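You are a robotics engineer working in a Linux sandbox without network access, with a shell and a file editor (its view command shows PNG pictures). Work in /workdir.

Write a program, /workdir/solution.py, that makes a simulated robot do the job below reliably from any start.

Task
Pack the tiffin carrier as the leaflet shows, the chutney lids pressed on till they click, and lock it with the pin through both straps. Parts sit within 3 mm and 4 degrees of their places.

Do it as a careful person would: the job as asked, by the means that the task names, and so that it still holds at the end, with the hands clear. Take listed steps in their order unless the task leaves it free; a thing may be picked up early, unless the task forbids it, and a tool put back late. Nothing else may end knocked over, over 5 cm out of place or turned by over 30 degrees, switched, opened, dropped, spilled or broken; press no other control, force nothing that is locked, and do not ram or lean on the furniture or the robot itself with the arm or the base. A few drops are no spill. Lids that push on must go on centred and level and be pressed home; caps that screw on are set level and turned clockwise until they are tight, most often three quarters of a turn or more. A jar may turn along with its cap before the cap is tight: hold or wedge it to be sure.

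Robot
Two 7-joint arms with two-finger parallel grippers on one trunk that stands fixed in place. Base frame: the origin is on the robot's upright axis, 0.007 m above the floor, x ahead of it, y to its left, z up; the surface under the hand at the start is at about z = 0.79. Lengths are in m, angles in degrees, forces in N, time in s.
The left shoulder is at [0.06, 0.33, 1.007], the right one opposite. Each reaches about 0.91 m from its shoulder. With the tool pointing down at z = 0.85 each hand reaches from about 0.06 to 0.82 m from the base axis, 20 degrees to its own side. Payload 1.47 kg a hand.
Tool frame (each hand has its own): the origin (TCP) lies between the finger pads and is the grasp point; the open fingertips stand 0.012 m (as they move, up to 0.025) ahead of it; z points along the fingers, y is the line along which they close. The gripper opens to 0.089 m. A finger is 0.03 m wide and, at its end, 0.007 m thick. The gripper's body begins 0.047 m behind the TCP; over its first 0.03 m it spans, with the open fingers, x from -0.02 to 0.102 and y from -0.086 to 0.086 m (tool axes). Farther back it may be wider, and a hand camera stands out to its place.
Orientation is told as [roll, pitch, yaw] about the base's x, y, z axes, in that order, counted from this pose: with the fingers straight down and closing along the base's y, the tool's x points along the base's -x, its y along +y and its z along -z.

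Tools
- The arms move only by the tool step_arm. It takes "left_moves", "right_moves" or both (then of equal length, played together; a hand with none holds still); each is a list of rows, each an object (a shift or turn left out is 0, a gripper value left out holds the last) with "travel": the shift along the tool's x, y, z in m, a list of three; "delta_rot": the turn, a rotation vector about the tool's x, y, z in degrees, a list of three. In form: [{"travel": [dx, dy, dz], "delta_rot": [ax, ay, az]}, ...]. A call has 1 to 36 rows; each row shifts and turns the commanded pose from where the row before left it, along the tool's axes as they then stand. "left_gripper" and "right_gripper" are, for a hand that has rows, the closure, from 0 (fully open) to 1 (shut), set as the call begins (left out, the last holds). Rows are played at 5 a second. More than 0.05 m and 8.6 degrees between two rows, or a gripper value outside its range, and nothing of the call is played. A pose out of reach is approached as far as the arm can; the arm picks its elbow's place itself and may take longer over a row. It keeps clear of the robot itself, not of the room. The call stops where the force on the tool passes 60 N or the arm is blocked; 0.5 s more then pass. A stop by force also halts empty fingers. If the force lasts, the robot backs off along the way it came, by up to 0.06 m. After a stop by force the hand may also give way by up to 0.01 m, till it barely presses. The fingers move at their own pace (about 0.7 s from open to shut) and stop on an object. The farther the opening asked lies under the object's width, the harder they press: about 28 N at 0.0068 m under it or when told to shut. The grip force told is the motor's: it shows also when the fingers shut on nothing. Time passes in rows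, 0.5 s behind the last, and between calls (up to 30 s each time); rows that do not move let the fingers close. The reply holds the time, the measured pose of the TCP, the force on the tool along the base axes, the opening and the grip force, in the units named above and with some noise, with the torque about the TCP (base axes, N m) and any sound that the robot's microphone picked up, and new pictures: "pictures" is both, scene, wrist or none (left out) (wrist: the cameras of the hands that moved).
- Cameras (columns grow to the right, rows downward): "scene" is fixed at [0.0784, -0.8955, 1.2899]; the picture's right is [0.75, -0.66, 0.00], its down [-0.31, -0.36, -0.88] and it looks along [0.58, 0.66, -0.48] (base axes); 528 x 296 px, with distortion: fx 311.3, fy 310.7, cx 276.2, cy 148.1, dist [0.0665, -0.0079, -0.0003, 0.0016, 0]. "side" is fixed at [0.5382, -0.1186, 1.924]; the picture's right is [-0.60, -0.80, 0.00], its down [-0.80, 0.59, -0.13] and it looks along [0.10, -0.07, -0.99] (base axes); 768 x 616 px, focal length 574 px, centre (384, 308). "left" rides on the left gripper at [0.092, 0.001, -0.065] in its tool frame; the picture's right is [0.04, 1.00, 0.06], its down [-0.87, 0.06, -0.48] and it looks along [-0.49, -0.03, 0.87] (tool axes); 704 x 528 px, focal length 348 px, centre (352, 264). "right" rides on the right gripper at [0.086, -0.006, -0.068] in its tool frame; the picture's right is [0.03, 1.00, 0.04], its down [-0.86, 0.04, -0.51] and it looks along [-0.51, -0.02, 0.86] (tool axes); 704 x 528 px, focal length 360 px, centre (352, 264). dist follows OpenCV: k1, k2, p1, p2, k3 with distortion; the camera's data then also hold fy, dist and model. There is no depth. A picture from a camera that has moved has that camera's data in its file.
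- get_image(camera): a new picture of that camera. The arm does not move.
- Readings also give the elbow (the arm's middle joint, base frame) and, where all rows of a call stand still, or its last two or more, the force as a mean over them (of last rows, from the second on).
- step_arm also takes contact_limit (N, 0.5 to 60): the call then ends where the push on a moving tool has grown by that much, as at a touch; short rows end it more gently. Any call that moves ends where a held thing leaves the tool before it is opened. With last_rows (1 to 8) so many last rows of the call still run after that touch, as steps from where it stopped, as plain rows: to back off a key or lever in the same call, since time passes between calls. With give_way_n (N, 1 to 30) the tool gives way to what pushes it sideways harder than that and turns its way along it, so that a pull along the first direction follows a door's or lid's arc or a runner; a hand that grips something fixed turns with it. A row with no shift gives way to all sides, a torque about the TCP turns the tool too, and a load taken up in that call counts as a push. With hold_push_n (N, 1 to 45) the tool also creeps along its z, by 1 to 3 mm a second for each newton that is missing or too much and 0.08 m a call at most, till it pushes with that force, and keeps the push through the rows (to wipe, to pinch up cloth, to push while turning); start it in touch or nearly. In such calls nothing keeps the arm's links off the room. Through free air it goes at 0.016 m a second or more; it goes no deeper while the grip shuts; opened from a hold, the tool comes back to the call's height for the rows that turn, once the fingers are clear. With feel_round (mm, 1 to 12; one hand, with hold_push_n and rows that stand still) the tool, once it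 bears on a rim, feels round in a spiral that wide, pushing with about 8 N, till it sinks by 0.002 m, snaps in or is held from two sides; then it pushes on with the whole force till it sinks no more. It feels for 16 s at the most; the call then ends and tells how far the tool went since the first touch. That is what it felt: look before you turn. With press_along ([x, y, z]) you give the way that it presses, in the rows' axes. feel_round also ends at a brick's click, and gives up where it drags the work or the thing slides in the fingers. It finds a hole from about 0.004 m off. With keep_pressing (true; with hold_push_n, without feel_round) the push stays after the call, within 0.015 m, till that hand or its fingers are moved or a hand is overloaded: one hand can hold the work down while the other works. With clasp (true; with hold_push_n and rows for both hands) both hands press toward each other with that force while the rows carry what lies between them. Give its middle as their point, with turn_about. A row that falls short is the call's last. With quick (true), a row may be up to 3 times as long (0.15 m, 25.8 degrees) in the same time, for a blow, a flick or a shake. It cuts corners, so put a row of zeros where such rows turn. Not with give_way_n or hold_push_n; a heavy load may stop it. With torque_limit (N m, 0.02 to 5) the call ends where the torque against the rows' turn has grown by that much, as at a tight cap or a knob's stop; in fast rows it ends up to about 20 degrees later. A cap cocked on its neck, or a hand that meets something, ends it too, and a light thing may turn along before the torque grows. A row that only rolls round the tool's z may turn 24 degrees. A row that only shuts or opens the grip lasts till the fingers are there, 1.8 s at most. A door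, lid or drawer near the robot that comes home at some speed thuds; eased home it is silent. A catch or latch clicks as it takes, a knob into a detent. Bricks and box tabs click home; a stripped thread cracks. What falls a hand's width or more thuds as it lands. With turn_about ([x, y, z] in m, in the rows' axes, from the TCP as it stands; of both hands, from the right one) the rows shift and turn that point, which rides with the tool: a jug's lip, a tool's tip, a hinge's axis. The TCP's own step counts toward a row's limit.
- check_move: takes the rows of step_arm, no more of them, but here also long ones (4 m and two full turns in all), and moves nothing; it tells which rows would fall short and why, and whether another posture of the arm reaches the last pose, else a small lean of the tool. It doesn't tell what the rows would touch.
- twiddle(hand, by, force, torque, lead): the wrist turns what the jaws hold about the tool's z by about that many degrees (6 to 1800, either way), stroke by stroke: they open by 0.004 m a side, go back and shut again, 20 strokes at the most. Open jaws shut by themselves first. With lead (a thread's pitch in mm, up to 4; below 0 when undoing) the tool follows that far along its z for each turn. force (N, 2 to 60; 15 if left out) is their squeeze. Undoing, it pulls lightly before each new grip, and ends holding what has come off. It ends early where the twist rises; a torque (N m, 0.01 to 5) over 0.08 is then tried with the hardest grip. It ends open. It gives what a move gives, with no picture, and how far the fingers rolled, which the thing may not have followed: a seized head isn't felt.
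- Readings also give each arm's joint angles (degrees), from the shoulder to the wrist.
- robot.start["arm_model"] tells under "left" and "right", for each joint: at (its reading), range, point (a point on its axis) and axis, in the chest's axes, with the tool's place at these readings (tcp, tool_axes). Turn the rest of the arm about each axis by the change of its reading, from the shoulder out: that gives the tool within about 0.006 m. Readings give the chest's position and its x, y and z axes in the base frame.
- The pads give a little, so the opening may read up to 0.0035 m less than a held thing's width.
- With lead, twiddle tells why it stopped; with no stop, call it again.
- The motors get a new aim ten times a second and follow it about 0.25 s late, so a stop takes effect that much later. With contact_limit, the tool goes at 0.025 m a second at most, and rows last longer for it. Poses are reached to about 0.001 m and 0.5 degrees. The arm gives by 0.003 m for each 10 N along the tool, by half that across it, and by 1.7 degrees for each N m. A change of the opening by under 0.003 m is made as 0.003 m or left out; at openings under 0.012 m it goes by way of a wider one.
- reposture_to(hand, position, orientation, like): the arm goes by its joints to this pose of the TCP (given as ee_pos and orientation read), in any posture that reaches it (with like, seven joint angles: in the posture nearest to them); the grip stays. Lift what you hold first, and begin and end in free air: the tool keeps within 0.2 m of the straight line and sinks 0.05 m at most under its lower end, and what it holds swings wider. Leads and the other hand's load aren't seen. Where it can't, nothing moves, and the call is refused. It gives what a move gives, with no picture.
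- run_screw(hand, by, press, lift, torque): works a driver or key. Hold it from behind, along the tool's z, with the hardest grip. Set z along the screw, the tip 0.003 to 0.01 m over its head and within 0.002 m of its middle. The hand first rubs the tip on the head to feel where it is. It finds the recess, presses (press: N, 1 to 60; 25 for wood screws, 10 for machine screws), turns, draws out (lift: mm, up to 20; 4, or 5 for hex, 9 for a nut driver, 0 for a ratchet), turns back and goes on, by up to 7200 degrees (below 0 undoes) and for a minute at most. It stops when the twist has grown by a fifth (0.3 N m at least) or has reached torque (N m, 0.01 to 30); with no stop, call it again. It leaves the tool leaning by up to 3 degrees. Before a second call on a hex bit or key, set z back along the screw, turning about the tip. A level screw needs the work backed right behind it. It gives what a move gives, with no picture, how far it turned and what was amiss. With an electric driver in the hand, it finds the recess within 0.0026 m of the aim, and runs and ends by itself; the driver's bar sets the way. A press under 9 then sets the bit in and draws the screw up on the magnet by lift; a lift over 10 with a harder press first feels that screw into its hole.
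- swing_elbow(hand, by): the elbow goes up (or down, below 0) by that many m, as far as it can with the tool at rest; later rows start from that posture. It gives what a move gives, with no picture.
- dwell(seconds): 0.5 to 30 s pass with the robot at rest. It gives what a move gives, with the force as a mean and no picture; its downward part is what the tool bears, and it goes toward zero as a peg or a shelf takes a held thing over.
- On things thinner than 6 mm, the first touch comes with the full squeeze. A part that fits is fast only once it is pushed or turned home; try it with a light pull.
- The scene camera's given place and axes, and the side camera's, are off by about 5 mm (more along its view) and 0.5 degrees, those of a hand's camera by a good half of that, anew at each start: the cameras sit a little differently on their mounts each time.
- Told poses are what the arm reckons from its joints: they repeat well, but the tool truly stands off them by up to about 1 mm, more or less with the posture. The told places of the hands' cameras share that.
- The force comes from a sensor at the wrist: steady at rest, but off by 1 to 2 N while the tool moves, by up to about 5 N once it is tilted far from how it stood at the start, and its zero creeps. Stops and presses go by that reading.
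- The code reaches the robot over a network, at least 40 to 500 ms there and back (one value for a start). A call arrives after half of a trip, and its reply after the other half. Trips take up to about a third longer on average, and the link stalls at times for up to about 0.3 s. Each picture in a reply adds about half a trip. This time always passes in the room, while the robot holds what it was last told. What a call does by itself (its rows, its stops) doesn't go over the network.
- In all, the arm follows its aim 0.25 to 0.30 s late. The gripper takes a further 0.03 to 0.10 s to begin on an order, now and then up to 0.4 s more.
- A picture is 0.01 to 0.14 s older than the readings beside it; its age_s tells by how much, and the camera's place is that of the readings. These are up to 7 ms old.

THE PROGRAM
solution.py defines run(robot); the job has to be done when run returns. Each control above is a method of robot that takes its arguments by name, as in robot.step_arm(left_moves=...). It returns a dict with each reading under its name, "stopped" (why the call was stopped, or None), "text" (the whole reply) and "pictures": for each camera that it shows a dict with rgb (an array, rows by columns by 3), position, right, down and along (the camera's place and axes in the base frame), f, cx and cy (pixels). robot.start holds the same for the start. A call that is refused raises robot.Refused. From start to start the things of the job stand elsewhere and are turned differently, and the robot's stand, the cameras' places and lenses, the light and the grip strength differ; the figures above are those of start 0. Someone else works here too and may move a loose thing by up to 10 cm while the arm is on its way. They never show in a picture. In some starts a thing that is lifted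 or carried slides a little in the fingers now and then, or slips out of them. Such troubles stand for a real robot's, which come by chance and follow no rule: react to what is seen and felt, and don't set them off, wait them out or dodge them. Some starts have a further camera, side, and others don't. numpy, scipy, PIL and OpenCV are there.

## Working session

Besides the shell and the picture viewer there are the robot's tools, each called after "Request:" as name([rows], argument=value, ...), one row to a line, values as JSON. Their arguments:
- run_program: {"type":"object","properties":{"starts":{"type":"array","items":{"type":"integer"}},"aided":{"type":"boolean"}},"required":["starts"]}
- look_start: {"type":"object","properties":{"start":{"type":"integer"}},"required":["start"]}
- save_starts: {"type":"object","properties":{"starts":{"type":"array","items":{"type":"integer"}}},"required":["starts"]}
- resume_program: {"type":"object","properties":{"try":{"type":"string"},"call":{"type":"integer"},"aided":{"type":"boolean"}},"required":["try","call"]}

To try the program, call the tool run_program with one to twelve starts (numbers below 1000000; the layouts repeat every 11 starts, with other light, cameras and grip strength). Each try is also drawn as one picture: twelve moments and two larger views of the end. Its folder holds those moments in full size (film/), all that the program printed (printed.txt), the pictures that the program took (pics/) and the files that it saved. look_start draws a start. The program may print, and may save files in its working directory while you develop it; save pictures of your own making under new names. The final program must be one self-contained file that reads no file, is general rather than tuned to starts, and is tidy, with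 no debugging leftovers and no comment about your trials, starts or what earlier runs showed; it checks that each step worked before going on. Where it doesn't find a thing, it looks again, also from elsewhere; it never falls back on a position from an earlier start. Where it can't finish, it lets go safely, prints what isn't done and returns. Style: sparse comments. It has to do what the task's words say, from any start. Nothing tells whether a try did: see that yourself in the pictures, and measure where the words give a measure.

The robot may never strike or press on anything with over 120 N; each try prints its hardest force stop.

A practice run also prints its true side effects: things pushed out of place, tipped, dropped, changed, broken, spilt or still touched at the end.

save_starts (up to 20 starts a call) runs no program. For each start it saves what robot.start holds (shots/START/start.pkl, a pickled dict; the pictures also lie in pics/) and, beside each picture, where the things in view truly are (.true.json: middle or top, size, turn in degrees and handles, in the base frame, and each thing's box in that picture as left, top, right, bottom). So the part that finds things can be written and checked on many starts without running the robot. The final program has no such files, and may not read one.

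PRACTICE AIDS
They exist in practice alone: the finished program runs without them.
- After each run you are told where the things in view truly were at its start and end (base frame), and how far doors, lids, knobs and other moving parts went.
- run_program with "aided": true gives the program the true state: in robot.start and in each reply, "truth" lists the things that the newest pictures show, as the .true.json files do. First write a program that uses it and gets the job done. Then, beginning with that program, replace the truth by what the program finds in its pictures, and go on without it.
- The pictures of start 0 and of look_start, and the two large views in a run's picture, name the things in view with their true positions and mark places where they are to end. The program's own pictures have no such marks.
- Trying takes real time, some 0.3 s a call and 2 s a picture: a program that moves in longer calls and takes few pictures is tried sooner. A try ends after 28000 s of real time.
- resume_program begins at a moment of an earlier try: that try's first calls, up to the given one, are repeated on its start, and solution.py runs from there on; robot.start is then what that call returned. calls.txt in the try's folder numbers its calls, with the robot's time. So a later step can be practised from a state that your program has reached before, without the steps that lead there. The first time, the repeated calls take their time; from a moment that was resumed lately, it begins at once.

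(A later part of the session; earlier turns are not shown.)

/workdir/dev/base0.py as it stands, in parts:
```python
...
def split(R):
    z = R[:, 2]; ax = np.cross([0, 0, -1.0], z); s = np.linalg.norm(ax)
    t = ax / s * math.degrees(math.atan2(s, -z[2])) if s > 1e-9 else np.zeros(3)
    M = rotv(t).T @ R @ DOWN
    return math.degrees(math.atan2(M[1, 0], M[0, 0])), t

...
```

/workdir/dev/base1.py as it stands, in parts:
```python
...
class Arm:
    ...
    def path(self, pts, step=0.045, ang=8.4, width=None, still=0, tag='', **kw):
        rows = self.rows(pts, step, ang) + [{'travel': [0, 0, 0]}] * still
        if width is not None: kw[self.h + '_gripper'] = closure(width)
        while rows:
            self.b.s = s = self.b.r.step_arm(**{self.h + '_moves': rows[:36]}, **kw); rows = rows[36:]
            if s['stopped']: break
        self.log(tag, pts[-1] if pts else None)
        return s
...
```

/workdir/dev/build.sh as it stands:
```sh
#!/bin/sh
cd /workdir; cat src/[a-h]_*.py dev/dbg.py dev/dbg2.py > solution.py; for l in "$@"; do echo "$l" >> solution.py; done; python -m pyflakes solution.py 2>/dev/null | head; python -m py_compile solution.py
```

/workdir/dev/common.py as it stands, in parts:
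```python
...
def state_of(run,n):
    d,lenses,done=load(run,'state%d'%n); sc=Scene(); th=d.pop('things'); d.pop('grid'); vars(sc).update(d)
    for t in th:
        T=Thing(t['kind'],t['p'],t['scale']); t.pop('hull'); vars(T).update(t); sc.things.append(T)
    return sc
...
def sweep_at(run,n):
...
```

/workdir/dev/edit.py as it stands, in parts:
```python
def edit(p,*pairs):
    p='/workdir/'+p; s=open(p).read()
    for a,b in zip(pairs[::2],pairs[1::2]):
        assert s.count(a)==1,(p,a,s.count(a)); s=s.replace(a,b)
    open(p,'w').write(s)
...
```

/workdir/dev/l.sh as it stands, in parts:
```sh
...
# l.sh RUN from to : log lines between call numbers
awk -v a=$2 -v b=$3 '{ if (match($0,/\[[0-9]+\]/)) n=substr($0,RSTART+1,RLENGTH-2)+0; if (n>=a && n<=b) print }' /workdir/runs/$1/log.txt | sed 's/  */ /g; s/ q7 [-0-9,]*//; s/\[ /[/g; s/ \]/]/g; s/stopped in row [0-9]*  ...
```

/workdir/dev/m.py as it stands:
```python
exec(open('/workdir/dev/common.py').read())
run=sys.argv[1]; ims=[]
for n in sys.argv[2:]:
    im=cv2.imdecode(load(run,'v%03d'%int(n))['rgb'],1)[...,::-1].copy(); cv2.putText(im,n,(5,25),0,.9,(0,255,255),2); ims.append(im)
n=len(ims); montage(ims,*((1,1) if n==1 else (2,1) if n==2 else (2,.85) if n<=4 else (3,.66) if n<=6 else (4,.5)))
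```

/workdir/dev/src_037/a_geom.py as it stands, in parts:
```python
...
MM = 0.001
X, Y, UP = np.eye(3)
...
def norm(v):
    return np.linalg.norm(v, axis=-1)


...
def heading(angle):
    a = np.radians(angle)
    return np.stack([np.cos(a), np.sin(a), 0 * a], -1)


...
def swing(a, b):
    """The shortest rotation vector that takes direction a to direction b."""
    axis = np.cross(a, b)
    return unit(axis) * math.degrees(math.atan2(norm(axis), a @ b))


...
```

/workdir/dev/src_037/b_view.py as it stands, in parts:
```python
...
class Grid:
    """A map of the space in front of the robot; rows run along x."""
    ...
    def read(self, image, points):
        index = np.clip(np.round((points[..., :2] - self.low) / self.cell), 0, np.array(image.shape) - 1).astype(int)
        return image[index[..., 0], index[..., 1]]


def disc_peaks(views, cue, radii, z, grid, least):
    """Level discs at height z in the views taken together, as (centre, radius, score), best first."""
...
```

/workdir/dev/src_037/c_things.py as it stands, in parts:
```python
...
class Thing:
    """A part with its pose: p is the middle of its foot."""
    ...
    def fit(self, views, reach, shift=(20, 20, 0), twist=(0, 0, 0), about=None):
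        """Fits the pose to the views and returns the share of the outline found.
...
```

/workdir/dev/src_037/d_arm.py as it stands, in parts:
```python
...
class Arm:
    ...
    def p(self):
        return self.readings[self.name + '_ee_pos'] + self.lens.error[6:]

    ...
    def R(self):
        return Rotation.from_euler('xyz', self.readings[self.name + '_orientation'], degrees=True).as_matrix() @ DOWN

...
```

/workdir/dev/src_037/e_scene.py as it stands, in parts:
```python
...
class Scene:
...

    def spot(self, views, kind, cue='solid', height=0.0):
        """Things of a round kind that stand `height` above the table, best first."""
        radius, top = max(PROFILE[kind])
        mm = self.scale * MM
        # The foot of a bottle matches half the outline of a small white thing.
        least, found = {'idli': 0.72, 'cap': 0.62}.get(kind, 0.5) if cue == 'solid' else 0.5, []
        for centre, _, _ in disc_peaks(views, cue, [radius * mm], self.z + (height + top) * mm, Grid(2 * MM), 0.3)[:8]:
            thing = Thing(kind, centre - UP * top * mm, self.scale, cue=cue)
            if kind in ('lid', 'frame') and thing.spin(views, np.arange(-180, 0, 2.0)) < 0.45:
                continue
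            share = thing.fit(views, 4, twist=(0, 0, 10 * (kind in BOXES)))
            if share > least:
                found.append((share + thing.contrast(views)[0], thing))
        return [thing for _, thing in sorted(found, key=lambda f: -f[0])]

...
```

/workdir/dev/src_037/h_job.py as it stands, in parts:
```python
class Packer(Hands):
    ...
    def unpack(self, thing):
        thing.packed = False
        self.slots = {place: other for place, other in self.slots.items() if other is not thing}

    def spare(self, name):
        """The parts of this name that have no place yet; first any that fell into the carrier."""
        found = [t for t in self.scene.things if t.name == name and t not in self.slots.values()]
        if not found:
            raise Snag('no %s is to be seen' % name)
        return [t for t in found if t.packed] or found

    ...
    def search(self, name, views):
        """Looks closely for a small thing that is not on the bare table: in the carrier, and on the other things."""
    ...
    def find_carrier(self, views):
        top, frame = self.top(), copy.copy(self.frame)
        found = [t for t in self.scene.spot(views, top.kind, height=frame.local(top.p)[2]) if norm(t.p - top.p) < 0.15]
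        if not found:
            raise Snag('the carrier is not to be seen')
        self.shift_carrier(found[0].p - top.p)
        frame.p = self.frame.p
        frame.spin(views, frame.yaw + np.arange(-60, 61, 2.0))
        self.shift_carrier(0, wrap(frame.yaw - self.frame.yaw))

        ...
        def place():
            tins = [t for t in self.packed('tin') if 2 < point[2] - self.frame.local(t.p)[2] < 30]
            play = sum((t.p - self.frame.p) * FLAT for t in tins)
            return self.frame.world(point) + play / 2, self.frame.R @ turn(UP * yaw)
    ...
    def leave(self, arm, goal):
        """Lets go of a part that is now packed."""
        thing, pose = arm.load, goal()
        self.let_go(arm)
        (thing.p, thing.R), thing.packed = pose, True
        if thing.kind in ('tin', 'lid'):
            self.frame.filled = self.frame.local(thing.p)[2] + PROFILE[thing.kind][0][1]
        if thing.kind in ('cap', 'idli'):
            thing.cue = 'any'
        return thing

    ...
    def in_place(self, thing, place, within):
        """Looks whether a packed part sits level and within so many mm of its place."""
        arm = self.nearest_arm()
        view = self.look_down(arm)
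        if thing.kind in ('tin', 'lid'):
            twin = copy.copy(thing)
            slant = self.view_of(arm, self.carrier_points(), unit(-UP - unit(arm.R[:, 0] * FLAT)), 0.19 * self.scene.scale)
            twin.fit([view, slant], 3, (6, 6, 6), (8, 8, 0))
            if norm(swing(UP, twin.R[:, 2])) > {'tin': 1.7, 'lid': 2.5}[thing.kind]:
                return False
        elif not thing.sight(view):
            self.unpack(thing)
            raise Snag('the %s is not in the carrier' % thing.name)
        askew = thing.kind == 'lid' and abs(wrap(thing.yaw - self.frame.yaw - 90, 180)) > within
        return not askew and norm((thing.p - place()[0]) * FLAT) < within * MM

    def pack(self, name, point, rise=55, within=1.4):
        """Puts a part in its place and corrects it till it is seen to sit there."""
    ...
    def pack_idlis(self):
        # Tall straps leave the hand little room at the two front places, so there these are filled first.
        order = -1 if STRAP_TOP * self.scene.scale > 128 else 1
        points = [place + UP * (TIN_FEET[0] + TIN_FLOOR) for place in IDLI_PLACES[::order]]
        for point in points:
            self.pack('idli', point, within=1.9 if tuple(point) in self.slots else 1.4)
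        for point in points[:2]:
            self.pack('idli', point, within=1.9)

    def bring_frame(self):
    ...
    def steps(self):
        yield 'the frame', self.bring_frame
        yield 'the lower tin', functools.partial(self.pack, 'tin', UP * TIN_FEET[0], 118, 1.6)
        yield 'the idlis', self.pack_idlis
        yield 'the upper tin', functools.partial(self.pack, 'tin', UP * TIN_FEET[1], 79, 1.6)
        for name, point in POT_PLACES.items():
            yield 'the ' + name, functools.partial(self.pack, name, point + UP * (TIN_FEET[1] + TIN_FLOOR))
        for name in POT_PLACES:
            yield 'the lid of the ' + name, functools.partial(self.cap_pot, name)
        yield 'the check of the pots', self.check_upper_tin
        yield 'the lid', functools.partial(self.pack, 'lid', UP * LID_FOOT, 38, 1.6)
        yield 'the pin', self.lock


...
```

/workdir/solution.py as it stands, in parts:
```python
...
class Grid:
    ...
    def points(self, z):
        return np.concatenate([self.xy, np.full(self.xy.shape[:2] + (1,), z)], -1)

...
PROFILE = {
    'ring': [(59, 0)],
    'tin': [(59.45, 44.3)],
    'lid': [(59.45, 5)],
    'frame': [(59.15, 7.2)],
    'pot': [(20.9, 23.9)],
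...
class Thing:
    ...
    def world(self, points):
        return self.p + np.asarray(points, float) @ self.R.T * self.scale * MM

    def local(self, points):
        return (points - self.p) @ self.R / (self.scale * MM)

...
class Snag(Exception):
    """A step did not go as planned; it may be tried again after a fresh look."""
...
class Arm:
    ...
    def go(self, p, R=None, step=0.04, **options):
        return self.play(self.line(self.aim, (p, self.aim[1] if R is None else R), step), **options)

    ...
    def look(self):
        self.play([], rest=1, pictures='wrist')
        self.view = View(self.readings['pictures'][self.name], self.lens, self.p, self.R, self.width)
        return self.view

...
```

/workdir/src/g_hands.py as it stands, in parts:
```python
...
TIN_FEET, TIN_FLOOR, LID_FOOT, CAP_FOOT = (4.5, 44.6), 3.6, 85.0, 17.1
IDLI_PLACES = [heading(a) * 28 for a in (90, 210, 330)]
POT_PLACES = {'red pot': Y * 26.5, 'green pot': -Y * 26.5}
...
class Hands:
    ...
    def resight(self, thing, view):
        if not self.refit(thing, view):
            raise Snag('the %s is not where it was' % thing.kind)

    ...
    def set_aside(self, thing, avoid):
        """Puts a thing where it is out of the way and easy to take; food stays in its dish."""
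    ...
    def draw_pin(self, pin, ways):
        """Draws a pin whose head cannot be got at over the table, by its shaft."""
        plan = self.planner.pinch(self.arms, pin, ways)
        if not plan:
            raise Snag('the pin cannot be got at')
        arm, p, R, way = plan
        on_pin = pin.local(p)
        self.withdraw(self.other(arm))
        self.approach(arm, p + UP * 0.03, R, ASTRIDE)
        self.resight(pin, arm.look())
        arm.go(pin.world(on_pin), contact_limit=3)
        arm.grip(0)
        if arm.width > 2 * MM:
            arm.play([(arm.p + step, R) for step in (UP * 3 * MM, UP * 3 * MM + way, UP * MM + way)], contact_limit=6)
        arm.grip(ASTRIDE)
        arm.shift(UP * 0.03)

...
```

```bash
cd /workdir && cat > /tmp/c.py <<'E'
exec(open('/workdir/dev/common.py').read())
run='039_start32'
sc0=state_of(run,177)
for n in (57,65,73):
    sc,S,T=sweep_at(run,n); mm=sc.scale*MM
    for h in (44.6,47):
        out=[]
        for centre,_,sco in disc_peaks(S,'solid',[59.45*mm],sc.z+(h+44.3)*mm,Grid(2*MM),0.2)[:8]:
            if norm(centre[:2]-(.58,0))>.15: continue
            r=[]
            for sh,tw in (((20,20,0),(0,0,0)),((20,20,6),(8,8,0))):
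                t=Thing('tin',centre-UP*44.3*mm,sc.scale); r.append((round(t.fit(S,4,sh,tw),2),t.p.round(4).tolist(),round(norm(swing(UP,t.R[:,2])),1)))
            out.append((round(float(sco),2),r))
        print(n,h,out)
E
python /tmp/c.py; cat src/b_view.py | sed -n '1,187p'
```

```text
57 44.6 [(0.38, [(0.42, [0.5788, -0.0011, 0.7409], np.float64(0.0)), (0.54, [0.5804, -0.0005, 0.7437], np.float64(1.8))])]
57 47 [(0.41, [(0.54, [0.5791, -0.0011, 0.7436], np.float64(0.0)), (0.54, [0.5803, -0.0005, 0.7438], np.float64(1.7))])]
65 44.6 [(0.37, [(0.37, [0.5788, -0.0008, 0.7409], np.float64(0.0)), (0.51, [0.5802, -0.0007, 0.7439], np.float64(1.3))])]
65 47 [(0.41, [(0.51, [0.5793, -0.0009, 0.7436], np.float64(0.0)), (0.5, [0.5802, -0.0007, 0.744], np.float64(1.3))])]
73 44.6 [(0.41, [(0.4, [0.5786, -0.0014, 0.7409], np.float64(0.0)), (0.52, [0.5807, -0.001, 0.7438], np.float64(1.9))])]
73 47 [(0.45, [(0.5, [0.579, -0.0014, 0.7436], np.float64(0.0)), (0.52, [0.5807, -0.001, 0.7438], np.float64(1.9))])]


def warmth(rgb):
    return np.log((rgb[..., 0] + 8) / (rgb[..., 2] + 8))


def redness(rgb):
    return np.clip(np.log((rgb[..., 0] + 8) / (rgb[..., 1] + 8)) * 2.5 - 0.6, 0, 1)


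def greenness(rgb):
    over_blue = np.log((rgb[..., 1] + 8) / (rgb[..., 2] + 8))
    over_red = np.log((rgb[..., 1] + 8) / (rgb[..., 0] + 8))
    return np.clip(np.minimum(over_blue * 3 - 0.7, over_red * 8 + 1), 0, 1)


def sample(image, uv):
    flat = uv.reshape(-1, uv.shape[-2], 2).astype(np.float32)
    out = cv2.remap(image, flat[..., 0], flat[..., 1], cv2.INTER_LINEAR)
    return out.reshape(uv.shape[:-1] + image.shape[2:])


class Lens:
    """What is learnt about one hand camera: how the table looks in it and how far its told pose is off."""

    def __init__(self):
        # The shift and turn on its bracket, then the shift of the whole hand.
        self.error = np.zeros(9)
        self.table, self.light = -0.4, 105.0

    def learn_table(self, views):
        pixels = np.concatenate([v.rgb[::6, ::6].reshape(-1, 3) for v in views])
        bluish = (pixels[:, 2] > pixels[:, 0] + 6) & (pixels[:, 2] > 55) & (pixels[:, 0] < 150)
        if bluish.any():
            self.table, self.light = float(np.median(warmth(pixels[bluish]))), float(np.median(pixels[bluish, 2]))

    def solid(self, rgb):
        """1 where a colour is not the table's, its shadow's or its mirror image's."""
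        return np.clip((warmth(rgb) - self.table - 0.14) / 0.22, 0, 1)

    def dark(self, rgb):
        return np.clip((0.68 - np.maximum(rgb[..., 1], rgb[..., 2]) / self.light) / 0.25, 0, 1)


class View:
    def __init__(self, picture, lens, p, R, width):
        rgb = picture['rgb']
        self.f = picture['f']
        self.centre = np.array([picture['cx'], picture['cy']]) - 0.5
        if 'dist' in picture:
            K = np.array([[self.f, 0, self.centre[0]], [0, self.f, self.centre[1]], [0, 0, 1]])
            told = K + np.diag([0, picture['fy'] - self.f, 0])
            rgb = cv2.undistort(rgb, told, np.array(picture['dist'], float), None, K)
        self.rgb = cv2.GaussianBlur(rgb.astype(np.float32), (0, 0), 0.7)
        self.told_eye = np.array(picture['position'], float)
        self.told_axes = np.array([picture['right'], picture['down'], picture['along']], float).T
        self.lens, self.told_p, self.R, self.width = lens, p - lens.error[6:], R, width
        self.refresh()

    def refresh(self):
        shift, spin, offset = self.lens.error.reshape(3, 3)
        self.p, self.eye = self.told_p + offset, self.told_eye + self.told_axes @ shift + offset
        self.axes = self.told_axes @ turn(np.degrees(spin))
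        self.clear = np.zeros(self.rgb.shape[:2], np.float32)
        self.clear[2:-2, 2:-2] = 1
        for box in finger_boxes(self.width):
            self.paint(self.clear, corners(box) @ self.R.T + self.p, 0, 6 if self.lens.error.any() else 22)

    def project(self, points):
        local = (points - self.eye) @ self.axes
        return self.centre + self.f * local[..., :2] / np.maximum(local[..., 2:], 0.01)

    def ray(self, uv):
        uv = (np.asarray(uv, float) - self.centre) / self.f
        return np.concatenate([uv, np.ones_like(uv[..., :1])], -1) @ self.axes.T

    def lift(self, point, z):
        """Where the sight line through a point passes the height z."""
        return self.eye + (point - self.eye) * (z - self.eye[2]) / (point[..., 2:] - self.eye[2])

    def paint(self, image, points, value, grow=0):
        hull = cv2.convexHull(np.clip(self.project(points), -9000, 9000).round().astype(np.int32))
        cv2.fillConvexPoly(image, hull, value)
        if grow:
            cv2.polylines(image, [hull], True, value, 2 * grow)

    def hide(self, thing):
        self.paint(self.clear, thing.outline_points(), 0, 4)

    def cue(self, name):
        """The colour mix that falls across such an edge, and the test for its inner side."""
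        return {
            'solid': ((1, 0, -math.exp(self.lens.table - 0.1)), self.lens.solid),
            'red': ((1, -1.1, 0), redness),
            'green': ((0, 1, -1.1), greenness),
            'dark': ((0, -0.3, -0.7), lambda rgb: -1.7 * np.log(rgb[..., 2] + 6)),
            'on leaf': ((0, -0.25, 1), lambda rgb: (1 - greenness(rgb)) * (1 - self.lens.dark(rgb))),
        }[name]

    def differ(self, inner, outer, cue):
        a, b = sample(self.rgb, inner), sample(self.rgb, outer)
        if cue in ('any', 'bright'):
            return np.clip((norm(a - b) - 4) / 25, 0, 1)
        inside = self.cue(cue)[1]
        return np.clip(inside(a) - inside(b), -1, 1)

    def edges(self, uv, normal, reach, cue):
        """Along each normal, the offset of the best edge within reach and how good it is."""
        t = np.arange(-math.ceil(reach) - 4, math.ceil(reach) + 4.1, 0.5)
        rgb = sample(self.rgb, uv[:, None] + t[:, None] * normal[:, None])
        fall = -ndimage.gaussian_filter1d(rgb, 1.6, axis=1, order=1) * 2
        if cue in ('any', 'bright', 'dim'):
            strength, quality, clear = {'any': norm(fall) / 1.7, 'bright': fall.mean(-1), 'dim': -fall.mean(-1)}[cue], 1.0, 6
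        else:
            mix, inside = self.cue(cue)
            strength, level, clear = fall @ np.array(mix), inside(rgb), 1.5
            quality = np.clip(np.maximum(np.roll(level, 3, 1), np.roll(level, 6, 1)) - np.roll(level, -7, 1), 0, 1)
        before, after = np.roll(strength, 1, 1), np.roll(strength, -1, 1)
        peak = (strength > before) & (strength >= after) & (strength > 0.6) & (abs(t) <= reach)
        score = peak * quality * strength / (abs(strength) + clear)
        at = np.arange(len(uv)), np.argmax(score * np.exp(-0.6 * (t / reach) ** 2), 1)
        bend = np.minimum(before[at] - 2 * strength[at] + after[at], -1e-6)
        return t[at[1]] + np.clip(0.25 * (before[at] - after[at]) / bend, -0.5, 0.5), score[at]


class Grid:
    """A map of the space in front of the robot; rows run along x."""

    def __init__(self, cell, low=(0.2, -0.95), high=(1.2, 0.95)):
        self.cell, self.low = cell, np.array(low)
        self.xy = np.stack(np.meshgrid(*(np.arange(a, b, cell) for a, b in zip(low, high)), indexing='ij'), -1)

    def points(self, z):
        return np.concatenate([self.xy, np.full(self.xy.shape[:2] + (1,), z)], -1)

    def read(self, image, points):
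        index = np.clip(np.round((points[..., :2] - self.low) / self.cell), 0, np.array(image.shape) - 1).astype(int)
        return image[index[..., 0], index[..., 1]]


def disc_peaks(views, cue, radii, z, grid, least):
    """Level discs at height z in the views taken together, as (centre, radius, score), best first."""
    maps = np.zeros((3,) + grid.xy.shape[:2], np.float32)
    for view in views:
        uv = view.project(grid.points(z))
        level = view.rgb.mean(-1) if cue == 'any' else view.cue(cue)[1](view.rgb)
        gx, gy = np.gradient(cv2.GaussianBlur(sample(level, uv), (0, 0), 0.9))
        if cue == 'any':
            # With their angles doubled, rising and falling edges count alike.
            gx, gy = np.array([gy ** 2 - gx ** 2, -2 * gx * gy]) * 0.29 / (gx ** 2 + gy ** 2 + 9)
        seen = cv2.erode((sample(view.clear, uv) > 0.99).astype(np.float32), np.ones((3, 3)))
        maps += np.array([gx, gy, np.ones_like(seen)]) * seen
    scores = []
    for r in np.array(radii) / grid.cell:
        dx, dy = np.mgrid[-int(r + 3):int(r + 4), -int(r + 3):int(r + 4)]
        ring = np.clip(1.3 - abs(np.hypot(dx, dy) - r), 0, 1)
        out = ((dx + 1j * dy) / r) ** (2 if cue == 'any' else 1)
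        gx, gy, seen = (cv2.filter2D(m, -1, ring * k / ring.sum()) for m, k in zip(maps, (out.real, out.imag, 1)))
        scores.append(-(gx + gy) / np.maximum(seen, 0.7) / 0.29)
    best, which = np.max(scores, 0), np.argmax(scores, 0)
    peaks = np.argwhere((best > least) & (best == cv2.dilate(best, np.ones((15, 15)))))
    return sorted(((np.r_[grid.xy[i, j], z], radii[which[i, j]], best[i, j]) for i, j in peaks), key=lambda d: -d[2])


def rings_in(views, radii, z):
    """Level rings that several views agree on, as (centre, radius, support), best first."""
    found = [disc_peaks([v], 'solid', radii, z, Grid(2.5 * MM), 0.5) for v in views]
    guesses = []
    for a, b in itertools.combinations(range(len(views)), 2):
        for (ca, _, _), (cb, _, _) in itertools.product(found[a], found[b]):
            drift = views[a].lift(ca, z + 1) - views[b].lift(cb, z + 1) - (ca - cb)
            rise = -(ca - cb) @ drift / max(drift @ drift, 1e-9)
            if norm(drift) < 0.2 or abs(rise) > 0.25 or norm(ca - cb + rise * drift) > 0.02:
                continue
            centre = (views[a].lift(ca, z + rise) + views[b].lift(cb, z + rise)) / 2
            same = [((k, i), r * (1 - rise / (v.eye[2] - z)), score) for k, v in enumerate(views)
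                    for i, (c, r, score) in enumerate(found[k]) if norm(v.lift(c, z + rise) - centre) < 0.012]
            radius = np.median([r for _, r, _ in same])
            same = [m for m in same if abs(m[1] - radius) < 1.5 * MM + 0.03 * radius]
            if len(same) > 1:
                guesses.append((sum(m[2] for m in same), centre, radius, {m[0] for m in same}))
    rings, used = [], set()
    for support, centre, radius, members in sorted(guesses, key=lambda g: -g[0]):
        if not members & used and all(norm(centre - c) > 0.02 for c, _, _ in rings):
            used |= members
            rings.append((centre, radius, support))
    return rings
```

```bash
cd /workdir && cat > /tmp/d.py <<'E'
import re,glob,os,numpy as np
seen=set()
for d in sorted(glob.glob('/workdir/runs/0[123]*')):
    f=d+'/log.txt'
    if not os.path.exists(f): continue
    L=open(f).read().split('\n')
    for i,l in enumerate(L):
        if 'RAISED' in l:
            kind=next((re.search(r'the (\w+) slipped',x).group(1) for x in L[i:i+4] if 'slipped' in x and re.search(r'the (\w+) slipped',x)),None)
            if not kind: continue
            j=max((k for k in range(i) if L[k].startswith('> pick')),default=0)
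            rows=[re.match(r'\s+\[\d+\] t(\d+) \w n(\d+) \[([^\]]*)\].*w (\S+)/(\S+)',x) for x in L[j:i+1]]
            rows=[r for r in rows if r]
            g=next((r for r in rows if r.group(2)=='0' and float(r.group(5))>.7),None)
            if not g: continue
            p0,p1=(np.array(r.group(3).split(),float) for r in (g,rows[-1]))
            key=(d.split('start')[-1],kind,round(p1[0],1))
            if key in seen: continue
            seen.add(key)
            print(d.split('/')[-1],kind,'dt',int(rows[-1].group(1))-int(g.group(1)),'moves',len(rows)-1-rows.index(g),'d',((p1-p0)*1e3).round())
E
python /tmp/d.py
```

```text
012_start0 tin dt 3 moves 2 d [ -0.  -0. 195.]
012_start6 idli dt 3 moves 2 d [ -0.   1. 157.]
013_start0 pot dt 6 moves 2 d [ -4. 336. 267.]
013_start0 pot dt 3 moves 2 d [ -0.   0. 114.]
013_start2 pin dt 1 moves 1 d [ 0.  0. 12.]
014_start4 tin dt 1 moves 1 d [-0. -0. 12.]
015_start4 idli dt 9 moves 2 d [ -79. -136.  180.]
016_start5 lid dt 5 moves 2 d [ 1.  1. 94.]
016_start6 lid dt 3 moves 1 d [ 0.  0. 12.]
017_start22 idli dt 18 moves 5 d [-139. -613.   36.]
017_start24 idli dt 6 moves 2 d [ 13. -49. 169.]
017_start24 pin dt 5 moves 2 d [  1.  -1. 125.]
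017_start26 pot dt 7 moves 2 d [-19. 148. 187.]
017_start30 pin dt 6 moves 2 d [-113.   63.  112.]
017_start32 tin dt 3 moves 1 d [-0.  0. 12.]
017_start32 pot dt 8 moves 2 d [-70. 381. 246.]
018_start26 idli dt 12 moves 3 d [-142. -261.   64.]
018_start26 pin dt 6 moves 2 d [-11.  15.  67.]
018_start34 pot dt 6 moves 2 d [  6. 112.  61.]
018_start34 cap dt 4 moves 2 d [ 3. 19. 60.]
018_start38 cap dt 7 moves 2 d [-10. 215. 144.]
018_start38 pin dt 6 moves 2 d [-2.  2. 61.]
018_start41 cap dt 5 moves 2 d [-6. 95. 75.]
018_start42 cap dt 7 moves 2 d [-23. 204. 144.]
018_start42 lid dt 5 moves 2 d [-59.  -7. 126.]
019_start44 idli dt 4 moves 1 d [ 0. -1. 12.]
019_start47 frame dt 5 moves 2 d [-18.  34.  86.]
019_start49 lid dt 5 moves 2 d [-25.   3.  61.]
019_start49 lid dt 6 moves 2 d [-82.  14. 128.]
020_start57 idli dt 3 moves 1 d [-1.  0. 11.]
020_start60 tin dt 5 moves 2 d [ 1. -0. 88.]
020_start60 idli dt 18 moves 5 d [ -93. -252.   20.]
020_start63 idli dt 4 moves 1 d [-0.  0. 12.]
020_start63 cap dt 5 moves 2 d [ 0. 19. 74.]
020_start66 idli dt 3 moves 1 d [0. 0. 4.]
022_start69 frame dt 4 moves 2 d [-1.  1. 85.]
022_start69 cap dt 6 moves 2 d [ 37. 125.  85.]
022_start72 tin dt 6 moves 2 d [10. 46. 61.]
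022_start77 cap dt 3 moves 1 d [ 1. -1. 16.]
026_start72 cap dt 106 moves 35 d [128. 588.  11.]
027_start72 cap dt 6 moves 2 d [ 3. 47. 61.]
029_start80 cap dt 8 moves 2 d [ 85. 327. 157.]
029_start80 cap dt 3 moves 1 d [-0. -0. 11.]
029_start81 idli dt 10 moves 3 d [-102. -217.   65.]
032_start103 idli dt 3 moves 1 d [-1.  0. 11.]
033_start103 idli dt 12 moves 3 d [-6. 38. 61.]
036_start205 pin dt 6 moves 2 d [-143.   79.   64.]
036_start210 pin dt 6 moves 2 d [-20. 165.  62.]
039_start24 frame dt 5 moves 2 d [-19. -16.  62.]
039_start24 idli dt 3 moves 1 d [-0.  0. 12.]
039_start312 tin dt 6 moves 2 d [ 2. 12. 66.]
039_start312 idli dt 9 moves 4 d [ -85. -184.  146.]
```

```bash
cd /workdir && cat dev/edit.py && cat > /tmp/e.py <<'E'
def sub(path, old, new):
    s=open(path).read(); assert s.count(old)==1,(path,old,s.count(old)); open(path,'w').write(s.replace(old,new))
J='/workdir/src/h_job.py'; H='/workdir/src/g_hands.py'; S='/workdir/src/e_scene.py'
sub(S,'''    def spot(self, views, kind, cue='solid', height=0.0):''','''    def spot(self, views, kind, cue='solid', height=0.0, least=0.5):''')
sub(S,'''.get(kind, 0.5) if cue == 'solid' else 0.5, []''','''.get(kind, least) if cue == 'solid' else least, []''')
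sub(J,'''        found = [t for t in self.scene.spot(views, top.kind, height=frame.local(top.p)[2]) if norm(t.p - top.p) < 0.15]
''','''        # Near the table's edge, much of its outline lies against the floor.
        found = self.scene.spot(views, top.kind, height=frame.local(top.p)[2], least=0.3)
        found = [t for t in found if norm(t.p - top.p) < 0.15]
''')
sub(J,'''        self.slots = {place: other for place, other in self.slots.items() if other is not thing}
''','''        self.slots = {place: other for place, other in self.slots.items() if other is not thing}
        self.note_level()

    def note_level(self):
        top = self.top()
        self.frame.filled = 0.0 if top is self.frame else self.frame.local(top.p)[2] + PROFILE[top.kind][0][1]
''')
sub(J,'''        if thing.kind in ('tin', 'lid'):
            self.frame.filled = self.frame.local(thing.p)[2] + PROFILE[thing.kind][0][1]
''','''        self.note_level()
''')
sub(J,'''        """Looks whether a packed part sits level and within so many mm of its place."""''',
'''        """Looks whether a packed part lies within so many mm of its place; a tin or lid that is not level comes off again."""''')
sub(J,'''[thing.kind]:
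                return False
''','''[thing.kind]:
                thing.p, thing.R = twin.p, twin.R
                self.set_aside(thing, self.frame.p)
                self.unpack(thing)
                raise Snag('the %s did not sit level' % thing.kind)
''')
sub(J,'''        points = [place + UP * (TIN_FEET[0] + TIN_FLOOR) for place in IDLI_PLACES[::order]]
        for point in points:
            self.pack('idli', point, within=1.9 if tuple(point) in self.slots else 1.4)
        for point in points[:2]:
            self.pack('idli', point, within=1.9)
''','''        for point in IDLI_PLACES[::order] + UP * (TIN_FEET[0] + TIN_FLOOR):
            self.pack('idli', point, within=1.9 if tuple(point) in self.slots else 1.4)

    def cover(self, check, name, height, rise):
        """Puts a tin or the lid on, once all that it covers is seen to be in place."""
        if tuple(UP * height) not in self.slots:
            check()
        self.pack(name, UP * height, rise, 1.6)
''')
sub(J,'''functools.partial(self.pack, 'tin', UP * TIN_FEET[1], 79, 1.6)''','''functools.partial(self.cover, self.pack_idlis, 'tin', TIN_FEET[1], 79)''')
sub(J,'''        yield 'the check of the pots', self.check_upper_tin
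        yield 'the lid', functools.partial(self.pack, 'lid', UP * LID_FOOT, 38, 1.6)''','''        yield 'the lid', functools.partial(self.cover, self.check_upper_tin, 'lid', LID_FOOT, 38)''')
sub(H,'''        self.resight(pin, arm.look())
        arm.go(pin.world(on_pin), contact_limit=3)''','''        self.resight(pin, arm.look())
        if norm(pin.world(on_pin) - p) > 8 * MM:
            raise Snag('the pin is not where it was')
        arm.go(pin.world(on_pin), contact_limit=3)''')
E
python /tmp/e.py && grep -h -A1 -B0 -E "^    fit (tin|lid) solid .* tilt" runs/0[23]*/log.txt | grep -B1 "< in_place" | grep "fit" | sed -E 's/.*fit (\w+) solid ([0-9.]+).*tilt ([0-9.]+)\/([0-9]+).*/\1 \3 \4 \2/' | sort -k1,1 -k2,2nr | awk '{n[$1]++; if(n[$1]<=8) print} END{for(k in n) print k,n[k]}'; ls runs/039_start32/state*; tail -5 runs/039_start32/solution.py | cut -c1-200
```

```text
def edit(p,*pairs):
    p='/workdir/'+p; s=open(p).read()
    for a,b in zip(pairs[::2],pairs[1::2]):
        assert s.count(a)==1,(p,a,s.count(a)); s=s.replace(a,b)
    open(p,'w').write(s)
def between(p,a,b,new):
    p='/workdir/'+p; s=open(p).read(); i=s.index(a); j=s.index(b,i) if b else len(s)
    open(p,'w').write(s[:i]+new+s[j:])
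lid 3.3 0 0.63
lid 2.6 0 0.68
lid 2.4 0 0.70
lid 2.1 0 0.69
lid 1.6 0 0.70
lid 1.6 0 0.76
lid 1.5 0 0.68
lid 1.4 0 0.74
tin 3.1 3 0.52
tin 1.9 0 0.85
tin 1.8 0 0.88
tin 1.7 0 0.56
tin 1.7 0 0.64
tin 1.7 0 0.70
tin 1.5 0 0.51
tin 1.4 0 0.47
tin 157
lid 46
runs/039_start32/state114.pkl
runs/039_start32/state177.pkl
runs/039_start32/state72.pkl
        shove(self); _shoved.append(1); raise Snag('TEST: pin put far out')
    pin = self.spare('pin')[0]; print('head', pin.p, 'yaw %.0f' % pin.yaw)
    _lock(self)
Packer.lock = _hlock
MOST_SNAGS = 9
```

```bash
cd /workdir && cat > /tmp/f.py <<'E'
import re,glob,os,numpy as np
for d in sorted(glob.glob('/workdir/runs/0[123]*')):
    f=d+'/log.txt'
    if not os.path.exists(f): continue
    L=open(f).read().split('\n')
    for i,l in enumerate(L[:-1]):
        m=re.match(r'    fit (tin|lid) solid (\S+) moved \[(.*?)\] \[(.*?)\]',l)
        if m and L[i+1].startswith('< in_place'):
            t=np.linalg.norm(np.array(m.group(4).split(),float)[:2])
            if t>1.55: print(d.split('/')[-1],'%.1f'%t,l[4:],L[i+1])
E
python /tmp/f.py
```

```text
016_start1 1.7 fit tin solid 0.57 moved [ 0.8  0.1 -1.2] [ 0.4 -1.7 -0. ] TRUTH d [ 0.1  0.8 -1.4] tilt 1.7/0 v050 < in_place False
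016_start5 1.7 fit lid solid 0.65 moved [ 0.4  0.1 -0.1] [0.1 1.7 0. ] TRUTH d [ 1.2  0.2 -0.3] tilt 1.7/0 v105 < in_place True
016_start7 1.7 fit lid solid 0.65 moved [ 0.3  0.1 -0. ] [0.2 1.7 0. ] TRUTH d [ 0.7  0.6 -0.7] tilt 1.7/0 v082 < in_place False
016_start7 1.8 fit lid solid 0.70 moved [0.3 0.1 0.2] [0.3 1.8 0. ] TRUTH d [ 1.6  0.3 -0.5] tilt 1.8/0 v086 < in_place True
016_start9 2.1 fit lid solid 0.67 moved [0.5 0.1 0.2] [ 0.3  2.1 -0. ] TRUTH d [ 1.1 -0.1 -1. ] tilt 2.1/0 v092 < in_place True
017_start22 2.0 fit lid solid 0.63 moved [0.3 0.  0.7] [0.4 2.  0. ] TRUTH d [ 1.4 -1.3 -0.7] tilt 2.0/0 v134 < in_place True
017_start25 1.6 fit tin solid 0.59 moved [ 0.8  0.4 -0.9] [ 0.7 -1.4  0. ] TRUTH d [ 0.9  0.7 -1. ] tilt 1.5/0 v077 < in_place False
017_start28 2.1 fit lid solid 0.68 moved [0.5 0.1 0.5] [0.  2.1 0. ] TRUTH d [ 0.4 -0.1 -0. ] tilt 2.1/0 v097 < in_place True
019_start47 2.2 fit lid solid 0.70 moved [ 0.4 -0.1  0. ] [0.3 2.2 0. ] TRUTH d [ 2.1  0.8 -0.3] tilt 2.2/0 v101 < in_place True
019_start51 3.8 fit lid solid 0.65 moved [ 0.8 -0.2 -0.4] [ 0.3  3.8 -0. ] TRUTH d [ 2.3  0.3 -1. ] tilt 3.8/0 v088 < in_place False
020_start58 1.7 fit tin solid 0.56 moved [ 0.4  0.8 -0.2] [ 1.5 -0.9 -0. ] TRUTH d [ 1.2  0.5 -0.5] tilt 1.7/0 v089 < in_place False
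020_start63 2.0 fit lid solid 0.69 moved [0.4 0.1 0.3] [ 0.4  2.  -0. ] TRUTH d [ 2.2  0.3 -0.6] tilt 2.1/0 v110 < in_place True
022_start74 3.3 fit lid solid 0.63 moved [0.7 0.3 1.2] [ 0.4  3.3 -0. ] TRUTH d [ 2.3  0.6 -0.8] tilt 3.3/0 v085 < in_place False
022_start76 1.6 fit lid solid 0.70 moved [0.3 0.2 0.8] [ 0.4  1.6 -0. ] TRUTH d [0.9 0.1 0. ] tilt 1.6/0 v085 < in_place True
022_start78 1.7 fit tin solid 0.70 moved [ 0.9 -0.3 -1.1] [-0.3 -1.7  0. ] TRUTH d [ 0.6 -1.5 -1.3] tilt 1.7/0 v053 < in_place False
022_start78 1.7 fit tin solid 0.64 moved [ 0.8  0.1 -1.4] [ 0.6 -1.6  0. ] TRUTH d [ 1.1 -0.2 -1.6] tilt 1.7/0 v057 < in_place False
022_start78 1.6 fit tin solid 0.51 moved [ 0.7  0.3 -0.9] [ 0.7 -1.4 -0. ] TRUTH d [ 0.3  0.  -1.2] tilt 1.5/0 v094 < in_place True
029_start88 1.8 fit tin solid 0.88 moved [ 0.7 -0.9  0.2] [-1.4 -1.2 -0. ] TRUTH d [ 0.3 -0.3 -0.6] tilt 1.8/0 v027 < in_place False
029_start88 2.0 fit tin solid 0.85 moved [ 0.6 -1.1 -0. ] [-1.8 -0.8 -0. ] TRUTH d [ 0.  -0.3 -0.8] tilt 1.9/0 v057 < in_place False
036_start206 2.6 fit lid solid 0.68 moved [0.6 0.1 0.1] [ 0.4  2.6 -0. ] TRUTH d [ 2.5  0.3 -1.1] tilt 2.6/0 v084 < in_place False
036_start206 2.4 fit lid solid 0.70 moved [ 0.6  0.  -0.1] [ 0.2  2.4 -0. ] TRUTH d [ 1.3  0.3 -1.3] tilt 2.4/0 v088 < in_place True
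039_start32 3.1 fit tin solid 0.52 moved [1.5 0.8 2.2] [ 0.7 -3.  -0. ] TRUTH d [-1.1  0.4 -0.7] tilt 3.1/3 v054 < in_place False
```

```bash
cd /workdir && cat > /tmp/e.py <<'E'
exec(open('/workdir/dev/edit.py').read())
edit('src/h_job.py',
'''        """Looks whether a packed part lies within so many mm of its place; a tin or lid that is not level comes off again."""''',
'''        """Looks whether a packed part sits level and within so many mm of its place."""''',
'''                thing.p, thing.R = twin.p, twin.R
                self.set_aside(thing, self.frame.p)
                self.unpack(thing)
                raise Snag('the %s did not sit level' % thing.kind)
''','''                if twin.p[2] < thing.p[2] + 1.5 * MM:
                    return False
                # It rides on the rim and may have jolted what lies under it, so it comes off again.
                thing.p, thing.R = twin.p, twin.R
                self.set_aside(thing, self.frame.p)
                self.unpack(thing)
                raise Snag('the %s did not sit level' % thing.kind)
''',
'''IDLI_PLACES[::order] + UP''','''IDLI_PLACES[::order] + UP''')
edit('src/g_hands.py','IDLI_PLACES = [heading(a) * 28 for a in (90, 210, 330)]','IDLI_PLACES = heading(np.array([90, 210, 330])) * 28')
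E
python /tmp/e.py && dev/build.sh "RESUME='/workdir/runs/039_start32/state177.pkl'" "MOST_SNAGS = 8" && sed -n 175,180p runs/039_start32/calls.txt | cut -c1-160
```

```text
175 462.0 s step_arm
176 463.5 s step_arm
177 464.5 s step_arm
178 471.5 s step_arm
179 473.2 s reposture_to
180 477.5 s step_arm
```

```bash
cd /workdir && cat > dev/hook_cock.py <<'E'
def HOOK(job):
    t = job.spare('tin')[0]; t.p, t.R, t.packed = job.frame.world(UP * TIN_FEET[1]), job.frame.R, True
    job.slots[tuple(UP * TIN_FEET[1])] = t; job.note_level()
E
dev/build.sh "RESUME='/workdir/runs/039_start32/state177.pkl'" "MOST_SNAGS = 8" "$(cat dev/hook_cock.py)"
```

```text
(no output)
```

Request:
resume_program(try="039_start32", call=199, aided=true)

```text
start 32: the program ran to its end; ended at 1299 s after 347 calls; force stops 0; side effects: none; picture: runs/040_start32/film.png
truly, at the start (base frame, m): tiffin frame middle [0.734, -0.198, 0.753], turned -102.0 degrees; tiffin tin middle [0.578, -0.077, 0.716], turned 156.0 degrees; tiffin tin middle [0.571, -0.25, 0.716], turned -173.0 degrees; idli middle [0.716, 0.253, 0.706], turned -74.0 degrees; idli middle [0.656, 0.265, 0.706], turned -41.0 degrees; idli middle [0.64, 0.199, 0.706], turned -3.0 degrees; mint chutney pot middle [0.641, -0.371, 0.704], turned 148.0 degrees; tomato chutney pot middle [0.616, -0.472, 0.704], turned 158.0 degrees; tiffin lid middle [0.746, -0.004, 0.717], turned -60.0 degrees; locking pin middle [0.727, -0.406, 0.697], turned -73.0 degrees; chutney pot lid middle [0.514, -0.345, 0.697], turned 151.0 degrees; chutney pot lid middle [0.494, -0.445, 0.697], turned 150.0 degrees; steel idli dish middle [0.677, 0.226, 0.702], turned 179.0 degrees
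truly, at the end (base frame, m): tiffin frame middle [0.58, -0.001, 0.753], turned -89.0 degrees; tiffin tin middle [0.579, -0.001, 0.767], turned 12.0 degrees; tiffin tin middle [0.578, -0.002, 0.721], turned -154.0 degrees; idli middle [0.564, -0.03, 0.711], turned 137.0 degrees; idli middle [0.563, 0.026, 0.711], turned -41.0 degrees; idli middle [0.611, -0.001, 0.711], turned 139.0 degrees; mint chutney pot middle [0.549, -0.001, 0.759], turned 147.0 degrees; tomato chutney pot middle [0.608, 0.0, 0.759], turned 176.0 degrees; tiffin lid middle [0.58, -0.002, 0.814], turned -89.0 degrees; locking pin middle [0.579, -0.01, 0.799], turned -89.0 degrees; chutney pot lid middle [0.608, 0.0, 0.771], turned 103.0 degrees; chutney pot lid middle [0.549, -0.001, 0.771], turned 150.0 degrees
Snag: the tin did not sit level
The carrier is packed and locked.
```

```bash
cd /workdir && python dev/check.py 040 2>&1 | tail -8; sed -n '1,/the red pot/p' runs/040_start32/log.txt | sed 's/ q7 [-0-9,]*//' | grep -v "look v" | cut -c1-190 | grep -E "down|sight|lower|=====|in_place|TOUCH|fit tin|load tin|SNAG|> pick|set_aside|ease" | head -70; cat /tmp/m.py
```

```text
040_32 tin 2.2 1.0 idli 1.4/1.4 0.7/1.6 0.9/1.4 pot 2.1/1.1 1.1/0.5 cap 10.6 10.6 lid 1.0 0° z108.6 pin 1.2T5! [-0.3 -1.2 -0.5]
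===== the upper tin
> in_place [2] tin  1.6000
    down v002 [0.56, 0.57] play [ 1.2 -0.5] top d [-1.3 -0.1 -2.8] tilt 0.0/3 frame 0.93 d [-1.4  0.5 -0. ] yaw -89.5 -89.0 eye [ -9.  21. 282.]
    fit tin solid 0.52 moved [1.7 0.7 2.3] [ 0.6 -3.4 -0. ] TRUTH d [-1.1  0.4 -0.6] tilt 3.5/3 v003
> set_aside [6] tin [ 0.5786 -0.0005  0.6903]
> pick [6] tin (right tilt0 ([ 0.5814 -0.0003  0.7433] ))
    fit tin solid 0.39 moved [-1.2 -0.2  0. ] [0. 0. 0.] TRUTH d [-0.8  0.2 -0.6] tilt 3.5/3 v004
    fit tin any 0.82 moved [-0.3 -0.   0. ] [0. 0. 0.] TRUTH d [-1.1  0.2 -0.6] tilt 3.5/3 v004
    fit tin solid 0.39 moved [-2.2 -1.2  0. ] [0. 0. 0.] TRUTH d [-0.8  0.2 -0.6] tilt 3.5/3 v004
    fit tin any 0.82 moved [-0.3 -0.   0. ] [0. 0. 0.] TRUTH d [-1.1  0.2 -0.6] tilt 3.5/3 v004
    fit tin solid 0.33 moved [0.8 0.2 0. ] [0. 0. 0.] TRUTH d [-0.3  0.4 -0.6] tilt 3.5/3 v005
> put_down [13] right ([ 0.53   -0.57    0.6903] )
    load tin [0.83, 0.93, 0.62, 0.61] moved(tool) [-1.3  0.3  1.9] [-0.2 -0.2 -0. ] TRUTH d [ 0.7  0.3 -1.4] tilt 0.5/1 v006
  [19] t554 r n9 [ 0.4661 -0.5723  0.7439] err [ 0.5 -0.1  5.7] 0.3 F [-0.3  0.4 -0.1] M [-0.06  0.   -0.01] w 4.8/19.8 4 TOUCH 
< lower -0.0013
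< SNAG in_place the tin did not sit level
< SNAG pack the tin did not sit level
< SNAG cover the tin did not sit level
    down v015 [0.66, 0.66] play [-2.2 -1. ] top d [-1.7  0.5 -0.3] tilt 0.0/0 frame 0.95 d [-1.5  0.5 -0. ] yaw -89.3 -89.0 eye [  3.  19. 255.]
    sight idli True [0.97, 0.97, 0.39] moved [-0.7  1.3  0. ] TRUTH d [-0.8  0.6 -0.3] tilt 0.0/0 v015
    sight idli True [0.9, 0.9] moved [-1.7  1.1  0. ] TRUTH d [-2.2  0.7 -0.3] tilt 0.0/0 v015
    sight idli True [0.92, 0.92] moved [-1.6  2.1  0. ] TRUTH d [-1.1  0.7 -0.3] tilt 0.0/0 v015
===== the upper tin
> in_place [45] idli  1.9000
    down v016 [0.66, 0.66] play [-2.1 -0.6] top d [-1.3  0.5 -0.3] tilt 0.0/0 frame 0.95 d [-1.3  0.1 -0. ] yaw -89.5 -89.0 eye [  2.  19. 255.]
    sight idli True [0.97, 0.97, 0.46] moved [0.  0.1 0. ] TRUTH d [-0.4  0.7 -0.3] tilt 0.0/0 v016
< in_place False
> pick [47] idli (left tilt7 ([0.6066 0.0027 0.6995] )) 0.0060
  [57] t658 l n3 [ 0.6056 -0.001   0.7261] err [ 0.6 -0.2  0.5] 0.2 F [-0.6  0.7  0.2] M [-0.09 -0.08  0.  ] w 48.4/3.7 2.5 TOUCH 
< lower 0.0000
> in_place [59] idli  2.1500
    down v019 [0.65, 0.65] play [-2.  -0.8] top d [-0.9  0.4 -0.3] tilt 0.0/0 frame 0.96 d [-0.9  0.2 -0. ] yaw -89.4 -89.0 eye [ -3.  31. 253.]
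    sight idli True [0.99, 0.99, 0.42] moved [0.5 0.  0. ] TRUTH d [-0.7  0.  -0.3] tilt 0.0/0 v019
< in_place True
> in_place [61] idli  1.9000
    down v020 [0.65, 0.65] play [-2.  -0.8] top d [-1.   0.6 -0.3] tilt 0.0/0 frame 0.96 d [-1.   0.4 -0. ] yaw -89.3 -89.0 eye [ -3.  33. 253.]
    sight idli True [0.88, 0.88] moved [-0.7 -0.6  0. ] TRUTH d [-2.1  0.3 -0.3] tilt 0.0/0 v020
< in_place False
> pick [63] idli (right tilt10 ([0.5559 0.0253 0.6995] )) 0.0060
< lower 0.0000
> in_place [75] idli  2.1500
    down v023 [0.76, 0.76] play [-2.5 -0.9] top d [-1.4  0.3 -0.3] tilt 0.0/0 frame 0.98 d [-0.9  0.2 -0. ] yaw -89.4 -89.0 eye [-10. -18. 254.]
    sight idli True [0.93, 0.93] moved [ 0.  -0.1  0. ] TRUTH d [-1.6 -0.1 -0.3] tilt 0.0/0 v023
< in_place True
> in_place [77] idli  1.9000
    down v024 [0.76, 0.76] play [-2.5 -0.5] top d [-1.4  0.3 -0.3] tilt 0.0/0 frame 0.99 d [-0.9 -0.2 -0. ] yaw -89.4 -89.0 eye [-11. -18. 254.]
    sight idli True [0.92, 0.65] moved [-0.3  0.4  0. ] TRUTH d [-1.2  0.9 -0.3] tilt 0.0/0 v024
< in_place False
> pick [79] idli (left tilt10 ([ 0.5598 -0.0291  0.6995] )) 0.0060
< lower 0.0001
> in_place [92] idli  2.1500
    down v027 [0.71, 0.71] play [-2.3 -0.8] top d [-0.7  0.7 -0.3] tilt 0.0/0 frame 0.95 d [-0.4  0.5 -0. ] yaw -89.3 -89.0 eye [ 34.   3. 252.]
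    sight idli True [1.0, 1.0, 0.5] moved [ 0.1 -0.8  0. ] TRUTH d [-0.9  0.5 -0.3] tilt 0.0/0 v027
< in_place True
> pick [94] tin (right tilt0 ([ 0.5292 -0.5688  0.6903] )) 0.0120
    fit tin solid 0.75 moved [-0.1  0.8  0. ] [0. 0. 0.] TRUTH d [-0.8  0.5 -0.4] tilt 0.0/0 v028
    fit tin solid 0.75 moved [ 0.4 -0.2  0. ] [0. 0. 0.] TRUTH d [-0.8  0.5 -0.4] tilt 0.0/0 v028
    fit tin solid 0.64 moved [-0.  -0.3  0. ] [0. 0. 0.] TRUTH d [-0.8  0.2 -0.4] tilt 0.0/0 v029
    load tin [0.83, 0.83, 0.93, 0.74] moved(tool) [-1.7  0.2  6.3] [-0.3  0.3 -0. ] TRUTH d [-0.2 -0.1 -0.7] tilt 0.7/1 v030
    fit tin solid 0.72 moved [-0.   0.1  0. ] [0. 0. 0.] TRUTH d [-2.2  0.8 -0.3] tilt 0.0/0 v030
    fit tin solid 0.72 moved [0.5 0.6 0. ] [0. 0. 0.] TRUTH d [-2.2  0.8 -0.3] tilt 0.0/0 v030
    load tin [0.94, 0.95, 0.73, 0.53] moved(tool) [0.1 0.1 0.6] [-0.  -0.1  0. ] TRUTH d [-0.3  0.  -0.8] tilt 0.1/0 v031
  [111] t818 r n9 [ 0.6285 -0.0404  0.7993] err [ 0.5 -0.   6.3] 0.2 F [0.  0.9 0.2] M [-0.18 -0.04 -0.01] w 4.8/19.9 4 TOUCH 
< lower -0.0007
> in_place [114] tin  1.8500
    down v032 [0.6, 0.6] play [-1.4  0.8] top d [-0.8  1.1 -0.8] tilt 0.0/0 frame 0.92 d [-1.4  0.3 -0. ] yaw -89.4 -89.0 eye [ -9.  18. 282.]
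    fit tin solid 0.45 moved [ 0.5 -0.3 -0.2] [-0.6 -0.8 -0. ] TRUTH d [-0.7  1.  -1. ] tilt 1.0/0 v033
< in_place True
===== the red pot
import numpy as np
D={
201:(1.20,(591,0,-90),[(591,0),(591,0)],[(575,29),(624,0),(575,-28)],[(559,0),(622,1)],(592,0,-90),(590,-10,-90)),
202:(1.10,(593,0,-89),[(592,0),(593,-1)],[(579,-26),(577,27),(622,0)],[(564,-1),(621,0)],(594,0,-89),(594,-9,-89)),
203:(1.01,(612,0,-89),[(611,0),(611,0)],[(599,-24),(598,24),(639,0)],[(584,2),(639,1)],(611,0,-89),(612,-8,-89)),
204:(1.00,(591,0,-89),[(591,1),(592,1)],[(577,26),(578,-23),(618,1)],[(564,2),(618,1)],(591,1,-89),(591,-8,-90)),
205:(1.06,(569,20,-89),[(569,20),(569,20)],[(556,44),(556,-5),(598,21)],[(541,19),(597,20)],(570,20,-89),(569,11,-89)),
206:(1.23,(550,40,-90),[(550,42),(550,41)],[(534,70),(584,40),(533,12)],[(518,41),(582,42)],(551,40,-90),(550,30,-90)),
207:(1.10,(591,-48,-90),[(590,-48),(590,-48)],[(576,-75),(575,-21),(620,-49)],[(561,-49),(620,-50)],(590,-49,-91),(591,-57,-90)),
208:(1.13,(590,0,-90),[(590,1),(589,0)],[(574,-27),(574,28),(622,1)],[(560,1),(620,0)],(590,0,-90),(592,-9,-90)),
209:(1.30,(599,-10,-89),[(599,-10),(598,-10)],[(581,21),(635,-9),(580,-42)],[(564,-9),(632,-9)],(599,-10,-89),(598,-20,-89)),
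210:(1.00,(611,0,-89),[(610,1),(611,0)],[(598,-24),(597,23),(639,0)],[(585,1),(637,1)],(611,1,-89),(611,-9,-89)),
211:(1.02,(602,-3,-90),[(601,-2),(602,-2)],[(588,21),(588,-26),(630,-3)],[(576,-2),(630,-3)],(602,-3,-90),(602,-12,-90)),
}
for k,(s,f,tins,idl,pots,lid,pin) in D.items():
    c=np.array(f[:2],float);a=np.radians(f[2]);R=np.array([[np.cos(a),-np.sin(a)],[np.sin(a),np.cos(a)]])
    P=lambda x,y:c+R@np.array([x,y])*s
    ip=[P(28*np.cos(t),28*np.sin(t)) for t in np.radians([90,210,330])]
    d=lambda p,q:np.linalg.norm(np.array(p[:2])-q)
    print(k,'tins',[round(d(t,c),1) for t in tins],'idli',[round(min(d(i,q) for q in ip),1) for i in idl],'pots',round(d(pots[0],P(0,-26.5)),1),round(d(pots[1],P(0,26.5)),1),'lid',round(d(lid,c),1),lid[2]-f[2],'pin',round(d(pin,P(8.2,0)),1),pin[2]-f[2])
```

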